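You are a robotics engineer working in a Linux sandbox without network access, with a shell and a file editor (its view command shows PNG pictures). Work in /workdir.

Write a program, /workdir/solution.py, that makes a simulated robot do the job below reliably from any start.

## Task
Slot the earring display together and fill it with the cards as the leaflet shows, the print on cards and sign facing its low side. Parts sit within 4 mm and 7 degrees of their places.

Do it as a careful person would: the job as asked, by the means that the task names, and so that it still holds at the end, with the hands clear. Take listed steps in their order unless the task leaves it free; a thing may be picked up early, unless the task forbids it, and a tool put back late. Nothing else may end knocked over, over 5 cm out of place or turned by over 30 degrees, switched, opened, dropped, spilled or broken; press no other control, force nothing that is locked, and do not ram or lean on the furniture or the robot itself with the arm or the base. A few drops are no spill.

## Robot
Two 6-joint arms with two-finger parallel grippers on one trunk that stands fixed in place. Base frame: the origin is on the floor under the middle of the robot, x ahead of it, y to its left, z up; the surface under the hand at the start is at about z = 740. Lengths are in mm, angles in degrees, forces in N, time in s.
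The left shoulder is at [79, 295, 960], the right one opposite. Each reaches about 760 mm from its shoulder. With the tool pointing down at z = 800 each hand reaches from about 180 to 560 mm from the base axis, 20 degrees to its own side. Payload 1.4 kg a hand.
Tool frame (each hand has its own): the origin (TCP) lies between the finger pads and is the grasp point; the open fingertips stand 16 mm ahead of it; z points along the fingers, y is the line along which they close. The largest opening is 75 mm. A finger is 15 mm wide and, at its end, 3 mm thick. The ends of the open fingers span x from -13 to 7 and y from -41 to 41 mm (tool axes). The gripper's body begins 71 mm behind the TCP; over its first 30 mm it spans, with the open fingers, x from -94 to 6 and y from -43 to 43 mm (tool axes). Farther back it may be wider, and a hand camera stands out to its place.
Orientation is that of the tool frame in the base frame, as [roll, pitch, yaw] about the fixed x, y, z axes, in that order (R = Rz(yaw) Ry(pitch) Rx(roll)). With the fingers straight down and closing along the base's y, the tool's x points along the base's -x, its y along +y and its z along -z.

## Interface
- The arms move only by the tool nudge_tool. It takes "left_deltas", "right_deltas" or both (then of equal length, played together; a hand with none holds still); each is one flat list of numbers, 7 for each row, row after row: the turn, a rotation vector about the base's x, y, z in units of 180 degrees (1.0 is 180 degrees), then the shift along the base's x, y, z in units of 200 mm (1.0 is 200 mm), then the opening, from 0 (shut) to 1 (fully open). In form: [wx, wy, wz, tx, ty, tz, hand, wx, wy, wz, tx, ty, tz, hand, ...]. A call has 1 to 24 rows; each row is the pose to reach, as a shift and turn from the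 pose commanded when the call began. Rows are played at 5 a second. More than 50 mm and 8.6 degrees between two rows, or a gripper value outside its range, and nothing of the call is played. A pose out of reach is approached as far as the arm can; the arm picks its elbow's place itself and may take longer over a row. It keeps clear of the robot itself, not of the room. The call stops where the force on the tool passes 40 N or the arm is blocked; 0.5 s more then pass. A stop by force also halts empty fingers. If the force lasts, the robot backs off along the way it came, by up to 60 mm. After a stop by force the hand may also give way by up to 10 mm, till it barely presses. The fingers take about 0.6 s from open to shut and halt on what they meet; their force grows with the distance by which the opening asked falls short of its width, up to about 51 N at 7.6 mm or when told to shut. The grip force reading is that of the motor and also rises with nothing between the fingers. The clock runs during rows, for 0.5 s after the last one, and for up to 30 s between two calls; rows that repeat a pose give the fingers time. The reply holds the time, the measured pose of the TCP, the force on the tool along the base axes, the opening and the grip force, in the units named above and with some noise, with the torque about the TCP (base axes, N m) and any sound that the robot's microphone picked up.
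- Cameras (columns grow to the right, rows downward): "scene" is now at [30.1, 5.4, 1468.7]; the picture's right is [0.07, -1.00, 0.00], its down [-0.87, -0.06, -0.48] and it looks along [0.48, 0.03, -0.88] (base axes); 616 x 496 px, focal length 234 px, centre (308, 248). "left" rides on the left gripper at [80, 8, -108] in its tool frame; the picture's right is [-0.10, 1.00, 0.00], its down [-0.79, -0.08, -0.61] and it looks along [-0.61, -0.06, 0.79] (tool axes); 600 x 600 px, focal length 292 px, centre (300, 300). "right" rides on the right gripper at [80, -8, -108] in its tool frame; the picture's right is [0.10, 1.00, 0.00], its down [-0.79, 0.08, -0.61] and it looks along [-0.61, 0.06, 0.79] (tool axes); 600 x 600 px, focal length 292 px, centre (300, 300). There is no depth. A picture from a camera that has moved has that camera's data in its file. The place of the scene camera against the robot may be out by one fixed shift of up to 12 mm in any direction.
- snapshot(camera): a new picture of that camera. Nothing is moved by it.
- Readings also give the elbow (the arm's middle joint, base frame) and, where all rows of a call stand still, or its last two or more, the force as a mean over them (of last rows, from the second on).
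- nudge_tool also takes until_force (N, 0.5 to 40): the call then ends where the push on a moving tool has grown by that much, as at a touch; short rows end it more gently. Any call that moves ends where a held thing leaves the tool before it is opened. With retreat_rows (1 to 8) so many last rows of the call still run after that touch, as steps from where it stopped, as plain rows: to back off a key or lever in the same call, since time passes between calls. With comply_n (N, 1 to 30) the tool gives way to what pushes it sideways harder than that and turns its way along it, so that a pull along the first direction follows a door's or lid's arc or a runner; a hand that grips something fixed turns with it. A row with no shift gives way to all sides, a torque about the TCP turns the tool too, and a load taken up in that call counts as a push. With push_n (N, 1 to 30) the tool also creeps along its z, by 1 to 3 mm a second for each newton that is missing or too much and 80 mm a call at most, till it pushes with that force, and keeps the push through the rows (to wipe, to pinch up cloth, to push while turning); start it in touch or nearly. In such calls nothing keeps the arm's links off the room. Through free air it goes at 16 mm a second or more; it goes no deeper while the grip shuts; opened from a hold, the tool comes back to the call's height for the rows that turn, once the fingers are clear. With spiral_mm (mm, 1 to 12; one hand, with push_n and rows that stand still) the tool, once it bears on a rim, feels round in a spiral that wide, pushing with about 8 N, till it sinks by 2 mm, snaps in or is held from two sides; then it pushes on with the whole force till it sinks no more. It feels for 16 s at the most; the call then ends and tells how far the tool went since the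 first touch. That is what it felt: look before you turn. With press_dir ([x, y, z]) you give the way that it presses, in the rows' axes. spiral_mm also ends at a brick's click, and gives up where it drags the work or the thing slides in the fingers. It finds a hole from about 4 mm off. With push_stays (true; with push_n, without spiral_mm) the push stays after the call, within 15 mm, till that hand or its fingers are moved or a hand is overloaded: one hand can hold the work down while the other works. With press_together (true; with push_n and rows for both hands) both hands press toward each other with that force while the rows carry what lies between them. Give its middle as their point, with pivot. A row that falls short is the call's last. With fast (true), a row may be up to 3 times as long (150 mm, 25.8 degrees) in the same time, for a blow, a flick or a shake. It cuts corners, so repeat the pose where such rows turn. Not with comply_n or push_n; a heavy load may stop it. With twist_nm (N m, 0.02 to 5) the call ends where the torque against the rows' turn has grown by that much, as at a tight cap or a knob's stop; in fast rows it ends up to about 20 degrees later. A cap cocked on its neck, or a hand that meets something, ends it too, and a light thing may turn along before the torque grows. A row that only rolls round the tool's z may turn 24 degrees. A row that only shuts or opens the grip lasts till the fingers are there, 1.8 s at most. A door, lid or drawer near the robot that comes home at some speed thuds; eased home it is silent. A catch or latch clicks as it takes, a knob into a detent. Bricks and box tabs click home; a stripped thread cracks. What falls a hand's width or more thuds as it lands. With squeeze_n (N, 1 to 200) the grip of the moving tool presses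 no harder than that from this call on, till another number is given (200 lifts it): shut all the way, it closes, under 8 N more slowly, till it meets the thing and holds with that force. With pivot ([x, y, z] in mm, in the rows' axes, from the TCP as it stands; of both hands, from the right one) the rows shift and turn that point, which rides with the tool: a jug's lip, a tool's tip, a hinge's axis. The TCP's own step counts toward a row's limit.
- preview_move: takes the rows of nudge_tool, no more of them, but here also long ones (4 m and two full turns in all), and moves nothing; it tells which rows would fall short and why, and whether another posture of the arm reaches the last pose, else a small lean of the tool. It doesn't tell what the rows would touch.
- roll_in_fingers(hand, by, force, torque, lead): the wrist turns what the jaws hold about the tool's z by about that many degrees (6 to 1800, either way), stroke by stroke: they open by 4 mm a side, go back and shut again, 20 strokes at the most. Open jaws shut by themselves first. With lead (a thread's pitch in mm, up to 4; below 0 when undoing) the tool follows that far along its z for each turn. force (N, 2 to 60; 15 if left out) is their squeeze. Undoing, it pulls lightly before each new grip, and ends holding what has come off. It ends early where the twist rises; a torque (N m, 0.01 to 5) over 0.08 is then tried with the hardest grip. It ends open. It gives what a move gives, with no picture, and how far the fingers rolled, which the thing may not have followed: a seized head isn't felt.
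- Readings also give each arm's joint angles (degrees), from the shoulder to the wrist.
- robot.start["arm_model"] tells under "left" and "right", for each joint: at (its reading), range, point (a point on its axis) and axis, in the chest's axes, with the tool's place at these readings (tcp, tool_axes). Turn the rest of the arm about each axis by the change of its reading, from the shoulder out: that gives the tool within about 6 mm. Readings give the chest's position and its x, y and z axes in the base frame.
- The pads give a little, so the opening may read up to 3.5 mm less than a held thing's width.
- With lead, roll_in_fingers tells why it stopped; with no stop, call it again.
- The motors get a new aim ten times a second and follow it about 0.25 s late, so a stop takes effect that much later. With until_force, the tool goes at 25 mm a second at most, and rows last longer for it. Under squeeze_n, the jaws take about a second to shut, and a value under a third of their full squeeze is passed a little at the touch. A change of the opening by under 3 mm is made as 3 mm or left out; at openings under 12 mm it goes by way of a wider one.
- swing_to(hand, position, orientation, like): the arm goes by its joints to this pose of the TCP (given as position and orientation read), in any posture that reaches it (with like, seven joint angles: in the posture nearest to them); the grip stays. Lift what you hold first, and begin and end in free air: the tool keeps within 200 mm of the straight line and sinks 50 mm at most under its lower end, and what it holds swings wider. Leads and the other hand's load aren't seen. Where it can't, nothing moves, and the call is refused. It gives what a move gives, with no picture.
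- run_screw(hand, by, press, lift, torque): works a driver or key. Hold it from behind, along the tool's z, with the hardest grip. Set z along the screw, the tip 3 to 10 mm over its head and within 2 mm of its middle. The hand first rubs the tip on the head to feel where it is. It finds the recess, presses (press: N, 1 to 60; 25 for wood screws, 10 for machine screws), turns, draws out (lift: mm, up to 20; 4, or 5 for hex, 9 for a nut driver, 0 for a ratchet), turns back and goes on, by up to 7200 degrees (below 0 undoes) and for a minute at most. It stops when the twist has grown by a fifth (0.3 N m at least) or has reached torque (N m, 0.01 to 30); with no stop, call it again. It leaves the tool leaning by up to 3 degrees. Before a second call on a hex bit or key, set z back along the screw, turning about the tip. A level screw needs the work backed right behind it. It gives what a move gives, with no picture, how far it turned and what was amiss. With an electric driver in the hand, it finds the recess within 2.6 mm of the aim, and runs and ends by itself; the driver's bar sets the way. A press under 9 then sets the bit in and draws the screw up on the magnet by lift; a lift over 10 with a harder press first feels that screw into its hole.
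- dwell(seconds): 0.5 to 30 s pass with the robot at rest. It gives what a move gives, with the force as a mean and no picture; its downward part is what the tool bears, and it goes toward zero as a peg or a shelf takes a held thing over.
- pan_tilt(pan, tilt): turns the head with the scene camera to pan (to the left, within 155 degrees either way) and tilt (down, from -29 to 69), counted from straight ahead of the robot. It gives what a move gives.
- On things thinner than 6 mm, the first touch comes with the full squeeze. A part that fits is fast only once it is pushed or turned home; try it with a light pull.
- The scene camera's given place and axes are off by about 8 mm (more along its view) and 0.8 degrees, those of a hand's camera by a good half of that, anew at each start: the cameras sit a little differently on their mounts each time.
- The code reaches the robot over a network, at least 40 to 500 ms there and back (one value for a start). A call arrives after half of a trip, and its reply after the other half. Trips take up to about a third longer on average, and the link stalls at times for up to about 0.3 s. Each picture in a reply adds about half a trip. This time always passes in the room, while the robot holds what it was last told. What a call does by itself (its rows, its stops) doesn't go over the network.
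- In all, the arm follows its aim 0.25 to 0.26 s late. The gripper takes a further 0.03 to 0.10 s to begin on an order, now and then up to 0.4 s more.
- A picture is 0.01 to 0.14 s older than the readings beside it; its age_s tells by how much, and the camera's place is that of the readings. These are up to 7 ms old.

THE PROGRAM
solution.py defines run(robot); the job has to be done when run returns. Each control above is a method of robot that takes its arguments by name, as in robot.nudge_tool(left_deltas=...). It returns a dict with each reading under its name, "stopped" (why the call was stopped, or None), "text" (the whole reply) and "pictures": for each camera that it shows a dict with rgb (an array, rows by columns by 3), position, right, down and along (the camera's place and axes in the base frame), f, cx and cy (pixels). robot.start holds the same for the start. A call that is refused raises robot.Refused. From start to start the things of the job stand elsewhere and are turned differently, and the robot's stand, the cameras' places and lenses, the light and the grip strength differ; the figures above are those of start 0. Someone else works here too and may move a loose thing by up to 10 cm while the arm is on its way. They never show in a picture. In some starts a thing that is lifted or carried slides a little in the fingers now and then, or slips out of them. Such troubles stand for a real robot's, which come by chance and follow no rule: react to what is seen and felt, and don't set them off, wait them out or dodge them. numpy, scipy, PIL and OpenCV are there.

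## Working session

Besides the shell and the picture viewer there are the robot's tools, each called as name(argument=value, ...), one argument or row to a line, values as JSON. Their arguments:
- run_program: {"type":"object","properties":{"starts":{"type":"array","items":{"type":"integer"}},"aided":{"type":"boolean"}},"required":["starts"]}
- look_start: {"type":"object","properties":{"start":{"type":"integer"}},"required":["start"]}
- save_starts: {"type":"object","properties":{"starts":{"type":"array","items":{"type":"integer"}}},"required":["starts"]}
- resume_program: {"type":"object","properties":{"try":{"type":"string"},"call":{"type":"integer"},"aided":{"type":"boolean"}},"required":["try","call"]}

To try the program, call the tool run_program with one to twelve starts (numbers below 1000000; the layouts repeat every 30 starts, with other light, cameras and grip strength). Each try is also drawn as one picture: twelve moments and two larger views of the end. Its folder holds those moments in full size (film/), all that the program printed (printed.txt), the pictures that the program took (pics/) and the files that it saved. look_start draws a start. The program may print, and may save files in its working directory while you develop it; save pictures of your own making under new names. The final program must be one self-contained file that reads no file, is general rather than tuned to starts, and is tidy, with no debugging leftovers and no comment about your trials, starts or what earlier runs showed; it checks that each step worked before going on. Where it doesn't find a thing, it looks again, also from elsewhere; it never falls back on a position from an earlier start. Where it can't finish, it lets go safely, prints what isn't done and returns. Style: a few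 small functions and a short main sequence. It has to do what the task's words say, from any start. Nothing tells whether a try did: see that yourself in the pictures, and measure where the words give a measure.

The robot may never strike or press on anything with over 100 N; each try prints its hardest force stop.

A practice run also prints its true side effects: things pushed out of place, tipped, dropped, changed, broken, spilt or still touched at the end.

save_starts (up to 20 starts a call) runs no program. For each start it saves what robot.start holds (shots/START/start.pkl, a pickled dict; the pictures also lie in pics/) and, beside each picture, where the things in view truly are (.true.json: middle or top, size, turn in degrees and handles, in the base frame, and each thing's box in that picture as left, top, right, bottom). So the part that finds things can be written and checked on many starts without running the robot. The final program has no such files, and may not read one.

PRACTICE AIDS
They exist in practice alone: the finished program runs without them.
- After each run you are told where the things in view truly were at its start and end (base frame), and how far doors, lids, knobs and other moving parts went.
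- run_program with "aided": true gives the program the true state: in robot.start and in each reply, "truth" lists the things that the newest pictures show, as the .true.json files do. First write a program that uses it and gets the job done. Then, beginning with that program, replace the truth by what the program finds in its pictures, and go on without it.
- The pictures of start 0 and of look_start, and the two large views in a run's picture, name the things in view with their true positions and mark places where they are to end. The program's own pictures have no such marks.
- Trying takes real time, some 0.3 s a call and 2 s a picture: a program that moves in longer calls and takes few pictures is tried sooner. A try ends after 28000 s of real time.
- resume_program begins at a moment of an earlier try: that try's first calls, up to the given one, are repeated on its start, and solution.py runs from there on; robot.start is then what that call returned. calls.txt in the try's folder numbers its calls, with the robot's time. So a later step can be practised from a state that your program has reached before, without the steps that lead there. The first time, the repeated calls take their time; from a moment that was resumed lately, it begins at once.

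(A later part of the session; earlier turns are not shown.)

```bash
cd /workdir; awk '/STEP 2/{f=1} f' runs/041_start98/log.txt | grep -v " look \| go \|hover\|raking" | cut -c1-175 | sed -n 1,150p
```

```text
STEP 2 set_sides call 91 t 205.9 real 342 cpu 46
 91 t206 plan side right [22.0 0.0 88.0] tilt39 flip0 lean0
 101 t223 close_on side True w5.3 off[-1.5 0.0 -1.2 0.0 0.3 0.0]
   DOWN side [-0.3 0.2 10.9] [-0.3 0.1 10.8] r-0.0
   pressed [0.0 -0.0 -11.0] -> [-0.4 0.2 -0.4] [-0.4 -0.2 -0.3] r-0.0 
  STATE side h-0.2 x-0.2 r-0.2;
 143 t283 plan side right [22.0 0.0 88.0] tilt39 flip0 lean0
 155 t305 close_on side True w5.3 off[1.4 0.0 1.0 0.0 -0.9 0.0]
   DOWN side [0.3 0.1 8.2] [0.3 -0.1 8.5] r-0.0
   pressed [0.0 -0.0 -11.0] -> [-0.2 0.1 -0.3] [-0.2 -0.3 -0.1] r-0.1 
  STATE LEAN-0.2 side h0.6 x-0.2 r-0.0; side h0.2 x0.1 r-0.3;
STEP 3 set_rails call 191 t 353.0 real 546 cpu 56
 191 t353 plan rail right [0.0 0.0 20.0] tilt15 flip0 lean0
 204 t382 close_on rail True w17.5 off[-0.2 0.0 -0.7 0.0 0.2 0.0]
   DOWN rail [0.4 -0.8 6.4] [0.7 -0.3 7.0] r-0.1
   pressed [0.0 0.0 -7.0] -> [0.2 -0.7 -0.7] [1.2 -0.3 0.5] r-0.1 lean0.8
   squared [0.0 0.0 -14.0] [-4.5 0.0 -0.0] -> [-0.1 -0.6 -0.6] [1.1 -0.2 0.4] r-0.0 lean0.7
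   squared [0.0 0.0 -14.0] [-5.7 0.0 -0.0] -> [-0.1 -0.5 -0.6] [1.0 -0.1 0.5] r-0.0 lean0.7
   squared [0.0 0.0 -14.0] [-7.0 0.0 -0.0] -> [-0.2 -0.4 -0.5] [0.9 -0.2 0.6] r-0.0 lean0.7
   squared [0.0 0.0 -14.0] [-8.2 0.0 0.0] -> [-0.4 -0.4 -0.6] [0.6 -0.1 0.5] r0.1 lean-1.2
   squared [0.0 0.0 -14.0] [10.0 -0.0 0.0] -> [0.8 -0.4 -0.6] [0.7 -0.1 1.0] r-0.0 lean2.6
  STATE LEAN1.4 side h0.2 x0.0 r1.6; side h0.4 x0.4 r1.2; rail h3.1 x0.3 r-0.0;
  RESEAT rail [0.5 0.0 1.7 -0.0 -0.9 0.1]
 278 t481 hold rail o32 right [60.0 0.0 20.0] tilt-0 flip1 lean0 m6.2
 288 t496 close_on rail True w17.5 off[-0.9 0.0 0.1 -0.0 -1.0 0.0]
   DOWN rail [0.3 0.2 -0.3] [1.3 0.0 3.5] r0.0
   pressed [-3.4 0.0 -2.0] [0.0 0.0 -7.0] -> [-0.4 0.2 -0.3] [0.8 -0.3 -0.5] r-0.1 lean1.4
   squared [0.0 0.0 -14.0] [-5.9 0.0 -0.0] -> [-0.4 0.2 -0.4] [0.9 -0.3 -0.5] r0.1 lean1.3
   squared [0.0 0.0 -14.0] [-6.9 0.0 -0.0] -> [-0.3 0.3 -0.5] [0.9 -0.2 -0.5] r0.3 lean1.1
   squared [0.0 0.0 -14.0] [-7.8 0.0 -0.0] -> [-0.2 0.4 -0.6] [0.9 -0.2 -0.5] r0.4 lean0.3
  STATE LEAN0.2 side h0.9 x0.4 r0.4; side h0.2 x0.2 r0.0; rail h-0.4 x0.7 r0.3;
 323 t535 plan rail right [0.0 0.0 20.0] tilt0 flip0 lean0
 334 t558 close_on rail True w17.5 off[0.4 0.0 0.3 0.0 -0.3 0.0]
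   DOWN rail [-1.1 -0.1 7.1] [0.3 0.0 6.8] r0.0
   pressed [0.0 0.0 -7.0] -> [-0.5 -0.3 0.3] [0.6 -0.3 0.1] r-0.2 lean1.7
  STATE LEAN1.6 side h0.2 x0.2 r2.4; side h0.5 x0.1 r0.9; rail h0.1 x-0.0 r-0.0; rail h0.4 x0.0 r1.2;
 380 t633 plan rail right [-30.0 0.0 20.0] tilt0 flip0 lean0
 389 t655 locate rail False [244.1 148.5 76.4]
 394 t672 locate rail True [236.0 235.9 76.7]
 394 t672 close_on rail False w32.3
 394 t672 plan rail left [60.0 0.0 20.0] tilt-0 flip1 lean0
 405 t691 close_on rail True w17.5 off[-0.1 0.0 0.5 -0.0 -0.0 0.0]
   DOWN rail [0.2 0.5 6.6] [1.0 0.3 7.3] r0.3
   pressed [0.0 0.0 -7.0] -> [-0.3 -0.2 0.0] [0.5 0.1 0.4] r0.3 lean1.8
  STATE LEAN1.8 side h0.1 x-0.1 r2.5; side h0.0 x0.1 r1.1; rail h0.1 x0.2 r0.5; rail h0.4 x0.1 r0.9; rail h0.4 x0.1 r0.5;
  RESEAT rail [0.2 0.1 -0.1 0.5 -0.1 -0.1]
 444 t748 hold rail o32 right [0.0 0.0 20.0] tilt-15 flip1 lean0 m10.2
 457 t777 close_on rail True w17.5 off[0.2 -0.0 -0.6 -0.0 -0.0 -0.0]
   squared [0.0 0.0 -14.0] [-6.7 -0.0 0.0] -> [-0.8 -0.1 -0.1] [1.4 -0.1 -0.3] r0.0 lean1.5
   squared [0.0 0.0 -14.0] [-7.2 -0.0 -0.0] -> [-0.9 -0.2 -0.1] [1.3 -0.1 -0.2] r0.0 lean0.7
   squared [0.0 0.0 -14.0] [-6.9 -0.0 -0.0] -> [-1.0 -0.2 0.0] [1.1 -0.0 -0.4] r-0.0 lean0.6
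   squared [0.0 0.0 -14.0] [-8.1 -0.0 -0.0] -> [-1.0 -0.2 -0.0] [0.8 0.0 -0.2] r0.0 lean0.4
  STATE LEAN0.4 side h0.5 x0.0 r0.9; side h-0.2 x-0.4 r-0.2; rail h-0.0 x-0.2 r0.3; rail h6.2 x0.0 r1.2; rail h6.1 x-0.1 r-0.1;
  RESEAT rail [-0.4 0.0 3.4 1.3 -1.7 0.1]
 500 t834 hold rail o32 right [60.0 0.0 20.0] tilt-0 flip1 lean0 m5.6
 512 t853 close_on rail True w17.5 off[-0.8 0.0 1.7 -0.0 -1.2 0.0]
   DOWN rail [-0.7 -0.5 0.3] [0.1 -0.6 5.7] r-0.0
   pressed [-5.0 -0.0 -2.0] [-0.0 0.0 -7.0] -> [-1.2 -0.0 0.1] [-0.4 -0.2 -0.6] r-0.3 lean0.3
  STATE LEAN0.2 side h0.3 x0.4 r0.5; side h0.2 x-0.4 r-0.1; rail h-0.3 x-0.4 r0.1; rail h0.0 x-0.6 r0.0; rail h5.8 x-0.3 r-0.1;
  RESEAT rail [-0.3 -0.1 3.1 -0.2 -1.6 0.3]
 535 t881 hold rail o32 right [60.0 0.0 20.0] tilt-0 flip1 lean0 m5.6
 545 t895 close_on rail True w17.5 off[1.4 -0.0 -0.9 -0.0 -1.9 0.0]
   DOWN rail [-0.6 -1.0 0.5] [-0.0 -0.3 6.0] r0.0
   pressed [-8.5 -0.1 -2.0] [-0.0 0.0 -7.0] -> [-18.7 -1.4 7.6] [-18.2 0.5 0.4] r0.5 lean0.2
   DOWN rail [3.9 0.1 9.3] [3.8 -1.7 17.5] r-0.2
   eased [-0.0 0.0 -2.5] [-1.5 0.0 -0.0] [0.0 1.5 0.0] -> [3.8 0.0 8.3] [3.5 -1.7 17.6] r-0.5 lean-0.4
   eased [-0.0 0.0 -2.5] [-2.7 0.0 0.0] [0.0 2.7 0.0] -> [3.6 0.0 7.3] [3.2 -1.7 17.5] r-0.8 lean-0.4
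   eased [-0.0 0.0 -2.5] [-3.9 -0.0 -0.0] [-0.0 3.9 0.0] -> [3.4 -0.0 6.6] [3.0 -1.6 17.4] r-1.1 lean-0.4
   eased [-0.0 0.0 -2.5] [-3.9 0.0 0.0] [0.0 3.9 0.0] -> [3.3 0.1 6.0] [2.9 -1.5 17.4] r-1.4 lean-0.4
   DOWN rail [2.5 0.1 9.3] [2.4 -1.2 17.1] r-0.1
   eased [-0.0 0.0 -2.5] [-1.5 -0.0 0.0] [-0.0 1.5 0.0] -> [2.6 -0.0 8.7] [2.4 -1.2 17.5] r-0.5 lean-0.2
   eased [-0.0 0.0 -2.5] [-2.7 0.0 0.0] [0.0 2.7 -0.0] -> [2.5 -0.0 8.1] [2.3 -1.1 17.3] r-0.8 lean-0.2
   eased [-0.0 0.0 -2.5] [-3.9 -0.0 0.0] [-0.0 3.9 0.0] -> [2.3 -0.1 7.8] [2.1 -0.8 17.1] r-0.9 lean-0.3
   eased [-0.0 0.0 -2.5] [-3.9 0.0 0.0] [0.0 0.0 0.0] -> [2.2 -0.1 7.0] [1.8 -0.9 17.0] r-1.3 lean-0.3
   DOWN rail [1.8 0.3 9.7] [1.6 -0.6 16.6] r-0.3
   eased [-0.0 0.0 -2.5] [-1.5 -0.0 -0.0] [0.0 0.0 0.0] -> [1.8 0.1 9.3] [1.5 -0.6 16.8] r-0.4 lean-0.1
   eased [-0.0 0.0 -2.5] [-2.7 0.0 0.0] [0.0 0.0 0.0] -> [1.8 0.2 8.7] [1.4 -0.6 16.7] r-0.7 lean-0.2
   eased [-0.0 0.0 -2.5] [-3.9 -0.0 -0.0] [0.0 0.0 0.0] -> [1.6 0.1 7.2] [1.3 -0.6 16.7] r-1.3 lean-0.2
   eased [-0.0 0.0 -2.5] [-3.9 0.0 0.0] [0.0 0.0 0.0] -> [1.6 0.1 6.0] [1.1 -0.7 16.4] r-1.8 lean-0.2
   pressed [-0.0 0.0 -7.0] -> [0.1 -0.4 0.5] [-0.3 -0.7 12.4] r-1.8 lean-0.1
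   pressed [-5.7 0.0 -2.0] [-0.0 0.0 -11.9] -> [-0.6 -0.4 0.5] [-1.1 -0.7 12.3] r-2.2 lean-0.1
   pressed [-5.5 0.0 -2.0] [-0.1 0.0 -16.1] -> [-0.9 -0.3 0.5] [-1.5 -0.7 12.3] r-2.1 lean-0.1
   pressed [-5.5 0.0 -2.0] [-0.1 0.0 -16.1] -> [-0.9 -0.4 0.5] [-1.5 -0.8 12.3] r-2.1 lean-0.1
   DOWN rail [-0.1 -1.6 11.5] [-0.4 -0.9 12.4] r0.1
   eased [-0.0 0.0 -2.5] [0.0 0.7 -0.0] [0.0 0.7 -0.0] -> [0.3 0.2 11.4] [0.0 -0.9 12.6] r0.4 lean-0.1
   eased [-0.0 0.0 -2.5] [0.0 0.0 0.0] [0.0 2.7 -0.0] -> [0.2 0.8 11.5] [-0.1 -0.7 12.6] r0.4 lean-0.0
   pressed [-0.0 0.0 -7.0] -> [0.5 0.6 7.2] [0.2 -0.7 12.8] r0.7 lean-0.1
   eased [-0.0 0.0 -2.5] [0.0 -1.9 0.0] [-0.0 1.9 -0.0] -> [0.4 0.1 7.1] [0.1 -0.7 12.9] r0.6 lean-0.1
   eased [-0.0 0.0 -2.5] [0.0 0.0 0.0] [-0.0 3.9 -0.0] -> [0.2 0.1 6.7] [0.0 -0.2 12.7] r0.8 lean-0.1
   DOWN rail [0.1 0.2 12.2] [0.2 -0.5 12.5] r0.2
   pressed [-0.0 0.0 -7.0] -> [0.5 -0.5 7.2] [0.5 -0.4 13.3] r0.5 lean-0.2
   eased [-0.0 0.0 -2.5] [-0.0 0.7 0.0] [-0.0 0.7 0.0] -> [0.4 -0.5 7.3] [0.5 -0.4 13.3] r0.4 lean-0.2
   eased [-0.0 0.0 -2.5] [0.0 1.3 -0.0] [0.0 1.3 -0.0] -> [0.3 -0.4 7.3] [0.4 -0.4 13.5] r0.4 lean-0.2
   eased [-0.0 0.0 -2.5] [-0.1 3.9 0.0] [0.0 0.0 0.0] -> [0.1 1.4 6.7] [0.2 0.0 13.9] r2.6 lean-0.1
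   eased [-0.0 0.0 -2.5] [-0.0 -3.9 0.0] [0.0 0.0 0.0] -> [0.0 -0.4 6.2] [0.1 -0.1 13.3] r2.6 lean-0.2
   DOWN rail [-0.1 0.4 11.1] [-0.2 -0.6 12.6] r0.1
   pressed [-0.0 0.0 -7.0] -> [0.3 -0.3 6.1] [0.1 -0.4 12.9] r0.7 lean-0.5
   eased [-0.0 0.0 -2.5] [0.0 0.0 0.0] [-0.0 1.5 0.0] -> [1.2 -0.1 4.9] [0.8 -0.4 14.5] r0.8 lean-0.5
   eased [-0.0 0.0 -2.5] [-2.7 -0.0 0.0] [0.0 0.0 0.0] -> [1.0 -0.1 5.2] [0.7 -0.4 14.6] r0.9 lean-0.4
   eased [-0.0 0.0 -2.5] [-3.9 -0.0 0.0] [0.0 0.0 0.0] -> [0.9 0.0 4.9] [0.6 -0.4 14.6] r1.0 lean-0.4
   eased [-0.0 0.0 -2.5] [-3.9 0.0 -0.0] [0.0 0.0 0.0] -> [0.8 -0.1 4.3] [0.5 -0.3 14.6] r1.1 lean-0.4
  RECOVER 883 None
  RESEAT rail [-2.4 1.7 3.9 -4.0 -1.2 1.1]
 901 t1355 hold rail o32 left [50.0 -5.9 23.6] tilt28 flip0 lean27 m-6.5
 901 t1355 fingertip rail left [482.9 -156.8 861.0] -> [482.9 -156.8 861.0] z-0.59
   pressed [-0.0 0.0 -7.0] -> [0.8 -1.1 0.8] [-0.7 4.0 2.1] r-6.4 lean-0.7
   pressed [-0.0 0.0 -11.9] -> [1.0 -1.0 0.7] [-0.3 3.4 1.9] r-6.0 lean-0.6
   pressed [-0.0 0.0 -16.1] -> [1.1 -0.9 0.6] [-0.0 3.3 1.9] r-6.0 lean-0.6
  STATE LEAN-0.6 side h0.3 x0.3 r-0.7; side h0.9 x0.6 r-0.4; rail h1.9 x0.6 r-6.0; rail h7.5 x0.1 r-0.3;
  RESEAT rail [3.3 1.1 1.5 -6.0 -0.4 1.2]
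 937 t1409 hold rail o32 left [50.0 -5.9 23.6] tilt28 flip0 lean27 m-1.6
 949 t1431 pinch rail left False w19.4/18 F[-1.7 1.0 4.4]
 951 t1435 close_on rail False w32.7
  STATE LEAN-1.9 side h0.5 x0.4 r-0.0; side h1.7 x0.3 r-3.7; rail h1.8 x3.0 r-5.4; rail h6.5 x1.8 r-0.2;
  RESEAT rail [3.2 2.6 2.1 5.0 -1.0 0.8]
 956 t1442 hold rail o32 left [0.0 -4.4 23.0] tilt26 flip0 lean20 m-9.2
 956 t1442 fingertip rail left [491.3 -154.4 858.3] -> [491.3 -154.4 858.3] z-0.62
   pressed [-0.0 0.0 -7.0] -> [0.4 0.2 0.1] [4.1 4.1 2.6] r-1.4 lean-1.2
   pressed [-0.0 0.0 -11.9] -> [0.4 -0.6 1.1] [3.4 3.8 1.9] r-6.1 lean-1.2
   pressed [0.0 0.0 -16.1] -> [0.2 -0.7 1.8] [3.0 3.9 1.9] r-6.2 lean-1.0
  STATE LEAN-1.0 side h0.8 x0.4 r0.2; side h1.1 x0.5 r-2.2; rail h1.9 x1.6 r-6.2; rail h7.1 x1.3 r0.0;
  RESEAT rail [0.8 0.7 3.9 -0.1 -2.2 0.5]
 998 t1511 hold rail o32 left [60.0 0.0 20.0] tilt40 flip0 lean0 m-4.3
 1011 t1538 pinch rail left True w17.5/18 F[0.3 0.0 1.7]
 1011 t1538 close_on rail True w17.5 off[-0.7 0.0 -0.9 0.0 -2.2 0.0]
   DOWN rail [-0.2 -0.1 0.7] [0.9 2.4 8.2] r0.0
   eased [-0.0 0.0 -2.5] [0.0 0.0 0.0] [0.0 -1.5 -0.0] -> [-0.6 -0.3 0.4] [0.7 2.4 7.5] r-0.2 lean-0.2
   eased [-0.0 0.0 -2.5] [0.0 0.0 0.0] [0.0 -2.7 -0.0] -> [-0.6 0.0 -0.1] [1.0 2.3 7.7] r-0.2 lean0.1
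   eased [-0.0 0.0 -2.5] [0.0 0.0 0.0] [0.0 -3.9 -0.0] -> [-0.6 -0.0 -0.0] [1.0 2.3 7.7] r-0.3 lean0.1
   eased [-0.0 0.0 -2.5] [0.0 0.0 0.0] [-0.0 -3.9 -0.0] -> [-0.5 -0.0 -0.0] [0.9 2.3 7.8] r-0.4 lean0.1
   DOWN rail [0.9 2.5 8.8] [3.0 2.0 8.8] r0.1
   eased [0.0 0.0 -2.5] [0.0 -0.7 -0.0] [-1.5 -0.8 -0.0] -> [0.4 2.3 9.1] [2.6 2.1 8.5] r-0.4 lean0.7
   eased [0.0 0.0 -2.5] [-0.0 -1.3 0.0] [-2.7 -1.3 -0.0] -> [-0.2 2.2 9.0] [2.1 2.0 8.4] r-0.6 lean0.8
   eased [0.0 0.0 -2.5] [-0.0 -1.9 0.0] [-3.9 -1.9 -0.0] -> [-1.1 1.4 9.1] [1.3 1.5 8.3] r-1.0 lean0.9
   eased [0.0 0.0 -2.5] [-0.0 -1.9 0.0] [-0.0 -1.9 0.0] -> [-1.1 1.1 8.9] [1.2 1.5 8.3] r-1.2 lean1.0
   DOWN rail [0.8 0.7 10.1] [2.3 2.0 11.8] r0.4
   eased [0.0 0.0 -2.5] [0.0 0.0 0.0] [-1.5 -1.5 -0.0] -> [-1.9 -1.9 6.7] [-0.4 0.3 7.8] r-0.0 lean0.6
   eased [0.0 0.0 -2.5] [2.7 2.7 -0.0] [0.0 0.0 0.0] -> [-0.3 1.5 6.1] [1.3 0.5 8.0] r0.7 lean0.7
   eased [0.0 0.0 -2.5] [-0.0 -3.9 0.0] [0.0 0.0 0.0] -> [-0.6 -0.9 6.0] [1.0 0.4 7.8] r0.1 lean0.7
   eased [0.0 0.0 -2.5] [-0.0 3.9 0.0] [0.0 0.0 0.0] -> [-0.5 2.0 6.2] [1.3 0.6 8.2] r1.2 lean0.8
   DOWN rail [1.5 0.6 8.3] [2.3 -0.7 10.3] r-0.1
   eased [0.0 0.0 -2.5] [0.0 0.0 0.0] [-1.5 0.0 0.0] -> [1.2 0.0 6.1] [2.1 -1.7 8.4] r-0.3 lean0.4
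   eased [0.0 0.0 -2.5] [0.0 0.0 0.0] [-2.7 2.7 -0.0] -> [0.0 -0.1 6.2] [1.1 -1.6 8.3] r-0.5 lean0.5
   eased [0.0 0.0 -2.5] [0.0 0.0 0.0] [0.0 3.9 -0.0] -> [0.2 -0.1 5.8] [1.3 -1.1 8.4] r-0.8 lean0.5
   eased [0.0 0.0 -2.5] [0.0 0.0 0.0] [0.0 3.9 -0.0] -> [-0.3 0.0 5.3] [1.3 -1.1 8.2] r-1.0 lean0.7
   DOWN rail [0.6 -1.9 10.2] [2.2 0.7 12.4] r-0.4
   eased [0.0 0.0 -2.5] [-0.0 1.5 -0.0] [-1.5 -0.0 -0.0] -> [-0.1 0.5 9.1] [1.7 0.0 10.5] r-0.4 lean0.9
   eased [0.0 0.0 -2.5] [0.0 0.0 0.0] [-2.7 0.0 -0.0] -> [-2.9 -1.3 9.1] [-1.2 -1.6 8.1] r-0.7 lean0.9
   eased [0.0 0.0 -2.5] [3.9 2.0 -0.0] [-0.0 1.9 -0.0] -> [-1.0 1.0 5.5] [0.7 -1.3 8.8] r1.5 lean0.9
   eased [0.0 0.0 -2.5] [-0.0 -1.9 -0.0] [0.0 1.9 0.0] -> [-1.6 0.1 5.0] [0.5 -1.4 8.5] r1.3 lean1.1
```

```bash
cd /workdir && cat fin.py rk.py; python3 fin.py 041; for s in 93 95 100 102 103 106 109 111 113 118; do echo -n "$s "; grep STATE runs/041_start$s/log.txt | tail -1 | cut -c1-170; done
```

```text
# fin.py RUN : believed final errors against the base (centre mm, angle deg)
from devcore import *
import devcore,glob
devcore.LOGF=open('/dev/null','w')
for f in sorted(glob.glob(f'runs/{int(sys.argv[1]):03d}_*/ck10.z')):
    d,k,n=loads(open(f,'rb').read());W={}
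    for p,s in d.seats.items():
        M=inv(d.base.pose)@p.pose
        if p.shape is SIDE: I=s.place
        elif p.shape is SIGN: I=PLACES[2]
        else:
            r=p if p.shape is RAIL else s.parent;y,z=NOTCHES[d.rails.index(r)];I=pose(0,y,SIDE_Z+z)
            if p.shape is CARD: I=I@s.place
        c=pose(z=p.shape.size[2]/2);o=unpose(inv(I@c)@M@c);k=p.name.split()[-1]
        W[k]=np.maximum(W.get(k,0),[norm(o[:3]),norm(o[3:])])
    print(f[5:16],' '.join(f'{k}{fmt(v)}' for k,v in W.items()),'rolls',fmt([d.seats[r].offset(r)[3] for r in d.rails]),'cards',fmt([d.seats[c].offset(c)[3] for c in d.seats if c.shape is CARD]))
# rk.py RUN a b : rack history from looks
from lk import *
import re
run=glob.glob('runs/*'+sys.argv[1])[0]
ns=sorted(int(re.findall(r'look(\d+)',f)[0]) for f in glob.glob(run+'/look*.z'))
for i,n in enumerate(ns):
    if int(sys.argv[2])<=n<=int(sys.argv[3]) and (i+1==len(ns) or ns[i+1]!=n+1):
        d,v,who=load(sys.argv[1],n);devcore._look(d,v)
        B=inv(d.base.pose);o=f'{n} '
        for s in d.sides: u=unpose(B@s.pose@pose(rz=-90));o+=f'S x{u[0]:.1f} y{u[1]:.1f} z{u[2]:.1f} lean{u[4]:.1f} p{u[3]:.1f} | '
        for r in d.rails+[d.sign]:
            u=unpose(B@r.pose)
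            if abs(u[0])<15 and abs(u[1])<70 and u[2]>20: o+=f'R{"*" if r.parent in d.arms else ""}{fmt(u)} '
        print(o)
041_start10 side[1.8 1.3] rail[1.2 0.4] card[2.6 4.7] sign[0.9 0.3] rolls [-0.1 0.4 -0.0] cards [4.3 -4.3 -4.2 -0.3 4.3 4.1 1.6 4.5 4.5]
041_start10 side[2.2 1.7] rail[0.7 0.5] card[2.8 4.9] sign[1.7 0.8] rolls [0.0 0.5 0.3] cards [4.2 0.3 0.9 3.7 4.3 3.1 4.2 4.5 3.9]
041_start10 side[2.3 1.7] rail[0.8 0.3] card[2.3 4.8] sign[2.2 1.7] rolls [0.2 0.3 0.3] cards [4.3 -4.7 4.6 -4.4 -0.0 -0.1 4.4 4.2 4.3]
041_start10 side[0.9 0.6] rail[0.6 0.6] card[2.3 4.7] sign[0.9 0.2] rolls [-0.1 0.5 0.2] cards [-0.2 -0.5 4.2 1.2 3.2 4.1 4.2 4.4 4.3]
041_start10 side[2.5 1.7] rail[1.3 1.5] card[3.0 5.2] sign[1.5 0.3] rolls [0.5 0.5 -1.5] cards [0.2 3.9 4.7 4.0 3.5 -0.7 4.5 4.4 4.2]
041_start11 side[1.2 0.8] rail[0.5 1.2] card[2.2 4.6] sign[1.1 0.4] rolls [-1.2 -0.2 -0.2] cards [4.2 -0.1 4.2 -0.1 4.2 -0.0 -4.0 4.9 -2.0]
041_start11 side[1.6 1.0] rail[0.4 1.2] card[2.3 4.6] sign[0.8 0.3] rolls [0.4 -1.2 0.2] cards [4.0 4.2 -4.3 -1.5 3.9 3.2 4.2 3.2 4.2]
041_start11 side[2.2 1.7] rail[0.4 0.8] card[2.9 5.8] sign[0.8 0.4] rolls [0.0 -0.7 0.1] cards [-4.6 -0.3 -0.2 -5.0 -0.3 -4.5 0.1 3.8 1.4]
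041_start93 side[1.8 1.1] rail[0.5 0.3] card[2.3 4.8] sign[2.1 0.2] rolls [0.3 0.1 0.0] cards [2.1 1.6 4.5 1.5 -0.2 0.9 -4.4 4.7 -0.1]
041_start95 side[1.4 0.9] rail[0.9 0.4] card[2.3 4.7] sign[0.7 0.5] rolls [0.1 -0.0 0.4] cards [-4.6 -4.6 4.3 -0.1 -3.7 4.3 3.9 4.2 4.3]
93   STATE LEAN-0.8 side h0.4 x0.2 r-0.4; side h-0.1 x-0.2 r-1.1; rail h0.0 x0.5 r0.3; rail h0.2 x0.1 r0.1; rail h1.4 x-0.1 r0.0; sign h0.8 x-1.0 r-0.0;
95   STATE LEAN0.1 side h0.0 x0.2 r0.9; side h0.3 x0.2 r-0.7; rail h0.2 x0.3 r0.1; rail h-0.1 x0.3 r-0.0; rail h0.2 x0.7 r0.4; sign h0.7 x-0.3 r-0.5;
100   STATE LEAN0.4 side h0.1 x-0.0 r1.2; side h0.4 x0.1 r-0.5; rail h-0.3 x0.5 r-0.1; rail h-0.1 x0.1 r0.4; rail h0.2 x-0.2 r-0.0; sign h0.6 x-0.1 r-0.2;
102   STATE LEAN-0.7 side h0.4 x0.3 r0.2; side h0.8 x0.1 r-1.6; rail h-0.5 x0.6 r0.0; rail h-0.0 x0.0 r0.5; rail h0.3 x-0.5 r0.3; sign h0.5 x0.6 r-0.8;
103   STATE LEAN-0.7 side h0.9 x0.3 r0.2; side h0.2 x-0.1 r-1.6; rail h-0.6 x0.4 r0.2; rail h0.1 x0.1 r0.3; rail h0.1 x-0.2 r0.3; sign h0.2 x-1.3 r1.7;
106   STATE LEAN-0.0 side h0.2 x-0.1 r0.4; side h0.5 x-0.1 r-0.5; rail h-0.5 x0.4 r-0.1; rail h-0.2 x0.3 r0.5; rail h0.1 x-0.3 r0.2; sign h0.5 x0.7 r-0.2;
109   STATE LEAN-1.4 side h0.1 x-0.3 r-1.0; side h0.3 x-0.3 r-1.7; rail h-0.0 x0.6 r0.5; rail h0.2 x0.0 r0.5; rail h0.9 x-0.7 r-1.5; sign h0.8 x0.7 r0.2;
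111   STATE LEAN-0.4 side h0.0 x0.1 r-0.1; side h0.3 x-0.3 r-0.7; rail h0.9 x0.6 r-1.2; rail h-0.2 x0.2 r-0.2; rail h0.7 x0.3 r-0.2; sign h0.8 x-0.2 r-0.4;
113   STATE LEAN-0.3 side h0.1 x0.1 r0.4; side h0.3 x-0.3 r-0.9; rail h-0.2 x0.7 r0.4; rail h0.3 x0.4 r-1.2; rail h0.5 x-0.1 r0.2; sign h0.7 x0.5 r0.2;
118   STATE LEAN-0.8 side h0.4 x0.1 r0.1; side h0.2 x0.3 r-1.6; rail h0.2 x1.0 r0.0; rail h0.7 x0.6 r-0.7; rail h0.2 x-0.1 r0.1; sign h0.3 x1.1 r0.3;
```

```bash
cd /workdir && awk '/STEP 3/{f=1} f' runs/041_start104/log.txt | grep -v " look \| go \|hover\|raking" | cut -c1-175 | sed -n 1,120p
```

```text
STEP 3 set_rails call 162 t 310.6 real 509 cpu 52
 162 t311 plan rail right [-30.0 0.0 20.0] tilt0 flip0 lean0
 169 t326 locate rail False [218.9 -27.0 86.0]
 176 t348 locate rail True [237.0 -51.2 85.3]
 176 t348 close_on rail False w32.5
 176 t348 plan rail right [0.0 0.0 20.0] tilt15 flip0 lean0
 188 t371 close_on rail True w17.4 off[0.6 0.0 1.4 0.0 -0.1 0.0]
   DOWN rail [-0.1 0.1 4.9] [0.7 0.2 4.4] r-0.2
   pressed [-0.0 0.0 -7.0] -> [-0.9 0.1 0.2] [1.6 0.1 -0.5] r-0.2 lean0.5
  STATE LEAN0.6 side h-0.3 x-0.1 r1.6; side h0.4 x-0.1 r-0.4; rail h0.3 x0.2 r-0.0;
 228 t428 plan rail left [30.0 0.0 20.0] tilt-0 flip1 lean0
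 239 t447 close_on rail True w17.4 off[0.0 -0.0 0.3 -0.0 -0.1 0.0]
   DOWN rail [-0.5 0.9 6.4] [-0.1 0.3 6.9] r-0.0
   eased [-0.0 0.0 -2.5] [0.0 -1.5 -0.0] [0.0 0.0 0.0] -> [-0.2 -0.3 4.0] [0.6 0.4 4.6] r-0.2 lean1.3
   pressed [0.0 0.0 -7.0] -> [0.1 -0.2 0.2] [0.8 0.5 2.6] r-0.2 lean0.5
   eased [0.0 0.0 -2.5] [0.0 0.0 0.0] [-2.7 0.0 -0.0] -> [-1.1 -0.2 -0.0] [-0.8 0.5 0.1] r-0.0 lean-0.4
   pressed [0.0 0.0 -11.9] -> [-1.1 -0.2 -0.1] [-0.5 0.5 -0.2] r0.2 lean-0.4
  STATE LEAN-0.1 side h0.8 x0.2 r0.5; side h0.7 x0.2 r-0.6; rail h4.0 x-0.2 r-0.7; rail h-0.1 x-0.6 r0.4;
  RESEAT rail [0.2 0.2 2.1 -0.5 -1.3 -0.1]
 307 t548 hold rail o32 right [60.0 0.0 20.0] tilt-0 flip1 lean0 m5.6
 321 t577 close_on rail True w17.4 off[-0.6 0.0 -0.6 -0.0 -1.4 0.0]
   DOWN rail [-0.4 0.8 -0.9] [1.3 -0.3 3.6] r0.0
   pressed [-1.5 0.0 -2.0] [0.0 0.0 -7.0] -> [-0.4 1.0 -1.3] [0.9 -0.4 -0.4] r-0.1 lean0.2
  STATE LEAN0.2 side h1.0 x0.2 r0.8; side h0.3 x0.3 r-0.4; rail h-0.1 x0.3 r-0.1; rail h1.5 x0.1 r-0.0;
 340 t601 plan rail right [0.0 4.4 23.0] tilt-0 flip1 lean20
 353 t627 close_on rail True w17.4 off[0.5 -3.4 1.0 -20.0 -0.1 0.0]
   DOWN rail [0.8 0.3 9.0] [1.1 -0.5 9.2] r-0.1
   pressed [-0.0 0.0 -7.0] -> [-0.5 0.2 0.2] [0.2 -0.4 -0.0] r-0.1 lean0.2
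  STATE LEAN0.1 side h-0.2 x-0.0 r1.5; side h0.7 x0.3 r-1.2; rail h0.2 x0.6 r1.1; rail h4.8 x0.2 r0.1; rail h0.1 x0.2 r0.1;
  RESEAT rail [0.0 0.2 2.3 0.1 1.5 -0.1]
 398 t692 hold rail o32 left [-60.0 0.0 20.0] tilt0 flip0 lean0 m5.6
 412 t722 close_on rail True w17.4 off[-0.2 0.0 0.4 0.0 1.0 0.0]
   DOWN rail [-0.5 0.0 3.9] [0.1 0.5 -0.2] r0.0
   pressed [-0.0 0.0 -2.0] [-0.0 0.0 -7.0] -> [-0.4 -0.1 -0.4] [0.3 0.9 -0.2] r-0.5 lean0.1
  STATE LEAN0.3 side h0.7 x0.1 r0.6; side h0.7 x-0.1 r-0.0; rail h0.8 x-0.6 r-1.2; rail h0.5 x-0.2 r-0.8; rail h2.3 x0.1 r0.2;
  RESEAT rail [0.3 0.2 1.0 0.3 -0.7 -0.1]
 437 t759 hold rail o32 right [60.0 0.0 20.0] tilt-0 flip1 lean0 m9.0
 451 t790 close_on rail True w17.4 off[-0.3 0.0 -0.3 -0.0 -0.8 0.0]
   DOWN rail [-0.5 -0.1 0.1] [0.3 -0.1 2.0] r0.1
   pressed [-8.5 -0.1 -2.0] [-0.0 0.0 -7.0] -> [-1.2 -0.6 1.8] [-0.4 0.5 -0.1] r0.2 lean0.9
   pressed [-0.0 0.0 -2.0] [-0.0 0.0 -11.9] -> [-0.8 -0.5 0.4] [0.2 0.5 -0.1] r0.3 lean0.8
  STATE LEAN0.7 side h0.5 x0.2 r1.9; side h0.4 x-0.3 r-0.5; rail h-0.2 x-0.7 r-0.2; rail h2.4 x-0.4 r-0.7; rail h0.5 x-0.4 r0.5;
  FORCED TAMP LEAN0.7 side h0.5 x0.2 r1.9; side h0.4 x-0.3 r-0.5; rail h-0.2 x-0.7 r-0.2; rail h2.4 x-0.4 r-0.7; rail h0.5 x-0.4 r0.5;
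 476 t823 fingertip rail right [298.6 -142.9 790.2] -> [298.6 -142.9 790.2] z-1.00
   pressed [-0.0 0.0 -7.0] -> [-0.4 -0.3 0.2] [0.1 0.5 -0.6] r0.3 lean0.4
  STATE LEAN0.4 side h0.0 x0.1 r1.0; side h0.3 x-0.2 r-0.2; rail h-0.1 x-0.2 r-0.9; rail h2.4 x-0.1 r-0.9; rail h0.2 x-0.1 r0.3;
STEP 4 set_cards call 493 t 847.6 real 1169 cpu 95
 493 t848 plan red card left [0.0 0.0 59.0] tilt20 flip0 lean0
 504 t865 close_on red card True w0.6 off[1.0 0.0 0.1 0.0 -0.3 0.0]
   DOWN red card [1.2 -0.3 8.0] [1.2 -0.5 8.1] r0.5
   eased [-0.0 0.0 -2.5] [0.0 0.0 0.0] [-1.5 0.0 0.0] -> [-0.1 -0.3 1.6] [-0.1 -0.8 1.2] r-0.2 
   pressed [-0.0 0.0 -5.0] -> [0.1 -0.1 -0.5] [0.1 -0.8 -0.4] r-0.7 
  STATE LEAN0.5 side h-0.1 x0.1 r1.6; side h-0.0 x-0.2 r-0.5; rail h0.3 x0.1 r-0.1; rail h2.5 x0.2 r-1.1; rail h0.1 x0.2 r-0.3; red h-0.0 x0.4 r4.2;
 551 t934 plan red card left [0.0 0.0 59.0] tilt38 flip0 lean0
 563 t953 close_on red card True w0.6 off[-1.2 0.0 -0.1 0.0 0.2 0.0]
   DOWN red card [0.6 0.2 6.0] [0.6 0.2 6.0] r0.2
   pressed [-0.0 0.0 -5.0] -> [-0.6 -0.3 0.0] [-0.6 -0.1 -0.1] r-0.2 
  STATE LEAN0.3 side h0.2 x-0.2 r0.7; side h0.3 x0.1 r-0.1; rail h0.4 x0.6 r0.2; rail h3.1 x-0.3 r-0.8; rail h0.2 x-0.1 r-0.2; red h-0.0 x-0.4 r4.4;
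  RESEAT rail [-0.2 0.1 1.6 -0.7 0.8 0.1]
 610 t1021 hold rail o32 right [-50.0 -5.9 23.6] tilt-0 flip1 lean-27 m-1.3
 623 t1050 close_on rail True w18.6 off[1.1 5.2 1.2 27.0 0.8 0.2]
   DOWN rail [-1.5 5.6 2.4] [-0.5 4.8 3.8] r24.7
   eased [0.0 0.0 -2.5] [1.5 -0.0 0.0] [0.0 0.0 0.0] -> [1.2 4.0 4.2] [1.7 4.2 2.3] r22.6 lean0.8
   eased [0.0 0.0 -2.5] [0.0 0.0 0.0] [-2.7 0.0 -0.0] -> [2.0 3.1 4.3] [1.9 3.4 2.4] r20.6 lean0.9
   eased [0.0 0.0 -2.5] [-3.9 -0.0 -0.0] [0.0 0.0 0.0] -> [-0.1 3.0 2.6] [-0.3 2.1 5.2] r18.7 lean1.0
   eased [0.0 0.0 -2.5] [0.0 0.0 0.0] [0.0 -3.9 -0.0] -> [-0.1 2.4 3.2] [-0.4 2.0 4.3] r18.0 lean1.1
   pressed [0.0 0.0 -7.0] -> [0.1 2.3 3.1] [-0.3 2.1 4.0] r17.7 lean1.1
   pressed [0.0 0.0 -11.9] -> [0.1 2.2 3.1] [-0.7 2.2 3.8] r17.6 lean1.2
   pressed [0.1 0.0 -16.1] -> [0.9 1.4 3.6] [0.2 0.6 5.3] r18.1 lean1.3
   pressed [0.1 0.0 -16.1] -> [0.8 1.6 3.1] [0.0 0.7 5.8] r18.7 lean1.3
   TEXT 690 ['right hand out of reach, approached as far as the arm can: row 1 (row 1: the arm would meet the other arm; short by 4.0 mm and 0.0 degrees)']
  RECOVER 690 None
   TEXT 695 []
 711 t1180 orient mid[314.1 -66.3 988.4] x[-9.6 -0.6 -2.8] y[2.0 -8.3 -5.2] z[-2.0 -5.6 8.0] orientedTrue
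 711 t1180 transfer right goodFalse [0.0 -0.0 -2.0] tilt-180 flip0 q[31.0, 12.0, 125.0, -58.0, 75.0, -56.0] cpu4
 732 t1228 pinch rail left True w17.4/18 F[-1.3 1.1 -0.5]
 737 t1246 hand_over rail now left cpu7
 744 t1262 orient mid[426.5 83.7 923.9] x[-8.9 1.1 -4.5] y[3.9 6.9 -6.1] z[2.5 -7.1 -6.5] orientedTrue
 744 t1262 transfer left goodTrue [30.0 0.0 20.0] tilt0 flip0 q[-21.0, -14.0, 158.0, -52.0, -60.0, 98.0] cpu4
 767 t1311 pinch rail right True w17.4/18 F[-1.4 -1.3 0.8]
 771 t1327 hand_over rail now right cpu7
 778 t1345 orient mid[351.6 25.7 979.3] x[7.7 -2.7 5.8] y[-1.6 8.0 5.8] z[-6.2 -5.4 5.7] orientedTrue
 778 t1345 transfer right goodFalse [0.0 -0.0 -2.0] tilt-180 flip0 q[23.0, 10.0, 135.0, -55.0, 73.0, -71.0] cpu5
 799 t1389 pinch rail left True w17.4/18 F[-1.0 0.1 0.2]
 803 t1403 hand_over rail now left cpu8
 811 t1423 orient mid[401.7 70.9 934.1] x[-8.4 -3.4 -4.3] y[0.9 7.0 -7.1] z[5.4 -6.3 -5.5] orientedTrue
 811 t1423 transfer left goodTrue [30.0 0.0 20.0] tilt0 flip0 q[-27.0, 24.0, 125.0, -75.0, -70.0, 56.0] cpu5
 833 t1470 pinch rail right True w17.4/18 F[0.6 -1.2 0.6]
 837 t1486 hand_over rail now right cpu8
 844 t1504 orient mid[353.9 -39.9 1019.5] x[7.1 -3.1 6.3] y[-2.9 6.9 6.6] z[-6.5 -6.5 4.0] orientedTrue
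 844 t1504 transfer right goodFalse [0.0 -0.0 -2.0] tilt165 flip1 q[25.0, 14.0, 126.0, -76.0, 67.0, 49.0] cpu4
 866 t1550 pinch rail left True w17.4/18 F[-1.3 1.3 -1.3]
 870 t1566 hand_over rail now left cpu7
  TROUBLE there is no good grip on the rail
  RECOVER 870 None
 887 t1605 orient mid[338.5 73.7 1003.4] x[9.3 -3.3 -1.8] y[-1.7 -7.9 5.9] z[-3.3 -5.1 -7.9] orientedTrue
 887 t1605 transfer left goodTrue [-30.0 0.0 20.0] tilt-0 flip1 q[-24.0, 26.0, 98.0, -7.0, -66.0, -95.0] cpu4
 909 t1651 pinch rail right True w17.4/18 F[-1.5 -0.9 -0.3]
 913 t1665 hand_over rail now right cpu8
 922 t1689 orient mid[388.2 -109.8 1038.0] x[-1.6 2.4 -9.6] y[3.1 -9.1 -2.8] z[-9.4 -3.4 0.7] orientedTrue
 922 t1689 transfer right goodFalse [0.0 -0.0 -2.0] tilt-165 flip1 q[6.0, 0.0, 131.0, -26.0, 70.0, 73.0] cpu5
 944 t1739 pinch rail left True w17.4/18 F[-0.9 1.8 1.2]
 948 t1752 hand_over rail now left cpu8
 956 t1773 orient mid[405.1 -107.7 1053.3] x[-1.6 4.0 9.0] y[-4.0 -8.6 3.1] z[9.0 -3.1 3.0] orientedTrue
 956 t1773 transfer left goodTrue [-30.0 0.0 20.0] tilt-0 flip1 q[-26.0, -5.0, 150.0, -55.0, -66.0, 79.0] cpu5
 975 t1806 pinch rail right True w17.4/18 F[-0.3 -1.0 0.0]
 979 t1821 hand_over rail now right cpu8
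 986 t1837 orient mid[422.1 8.4 1053.3] x[-3.3 5.3 -7.8] y[1.3 -7.9 -5.9] z[-9.3 -3.0 1.9] orientedTrue
 986 t1837 transfer right goodFalse [0.0 -0.0 -2.0] tilt180 flip1 q[28.0, 10.0, 132.0, -53.0, 70.0, -70.0] cpu5
 1008 t1885 pinch rail left True w17.4/18 F[-1.1 0.5 0.4]
 1012 t1899 hand_over rail now left cpu8
 1020 t1918 orient mid[384.8 -37.2 987.8] x[6.4 4.0 6.5] y[-3.1 -6.4 7.0] z[7.0 -6.6 -2.9] orientedTrue
 1020 t1918 transfer left goodTrue [-30.0 0.0 20.0] tilt-15 flip1 q[-34.0, 21.0, 141.0, -71.0, -61.0, 90.0] cpu4
 1043 t1971 pinch rail right True w17.4/18 F[-1.1 -1.1 0.2]
 1047 t1986 hand_over rail now right cpu8
  TROUBLE there is no good grip on the rail
  RECOVER 1047 None
 1063 t2025 orient mid[422.2 -90.8 1044.7] x[-9.1 -2.0 -3.6] y[3.7 -7.7 -5.2] z[-1.7 -6.1 7.7] orientedTrue
 1063 t2025 transfer right goodFalse [0.0 -0.0 -2.0] tilt180 flip1 q[10.0, 34.0, 86.0, 51.0, 73.0, 76.0] cpu5
 1083 t2064 pinch rail left True w17.4/18 F[-1.1 0.9 -0.3]
```

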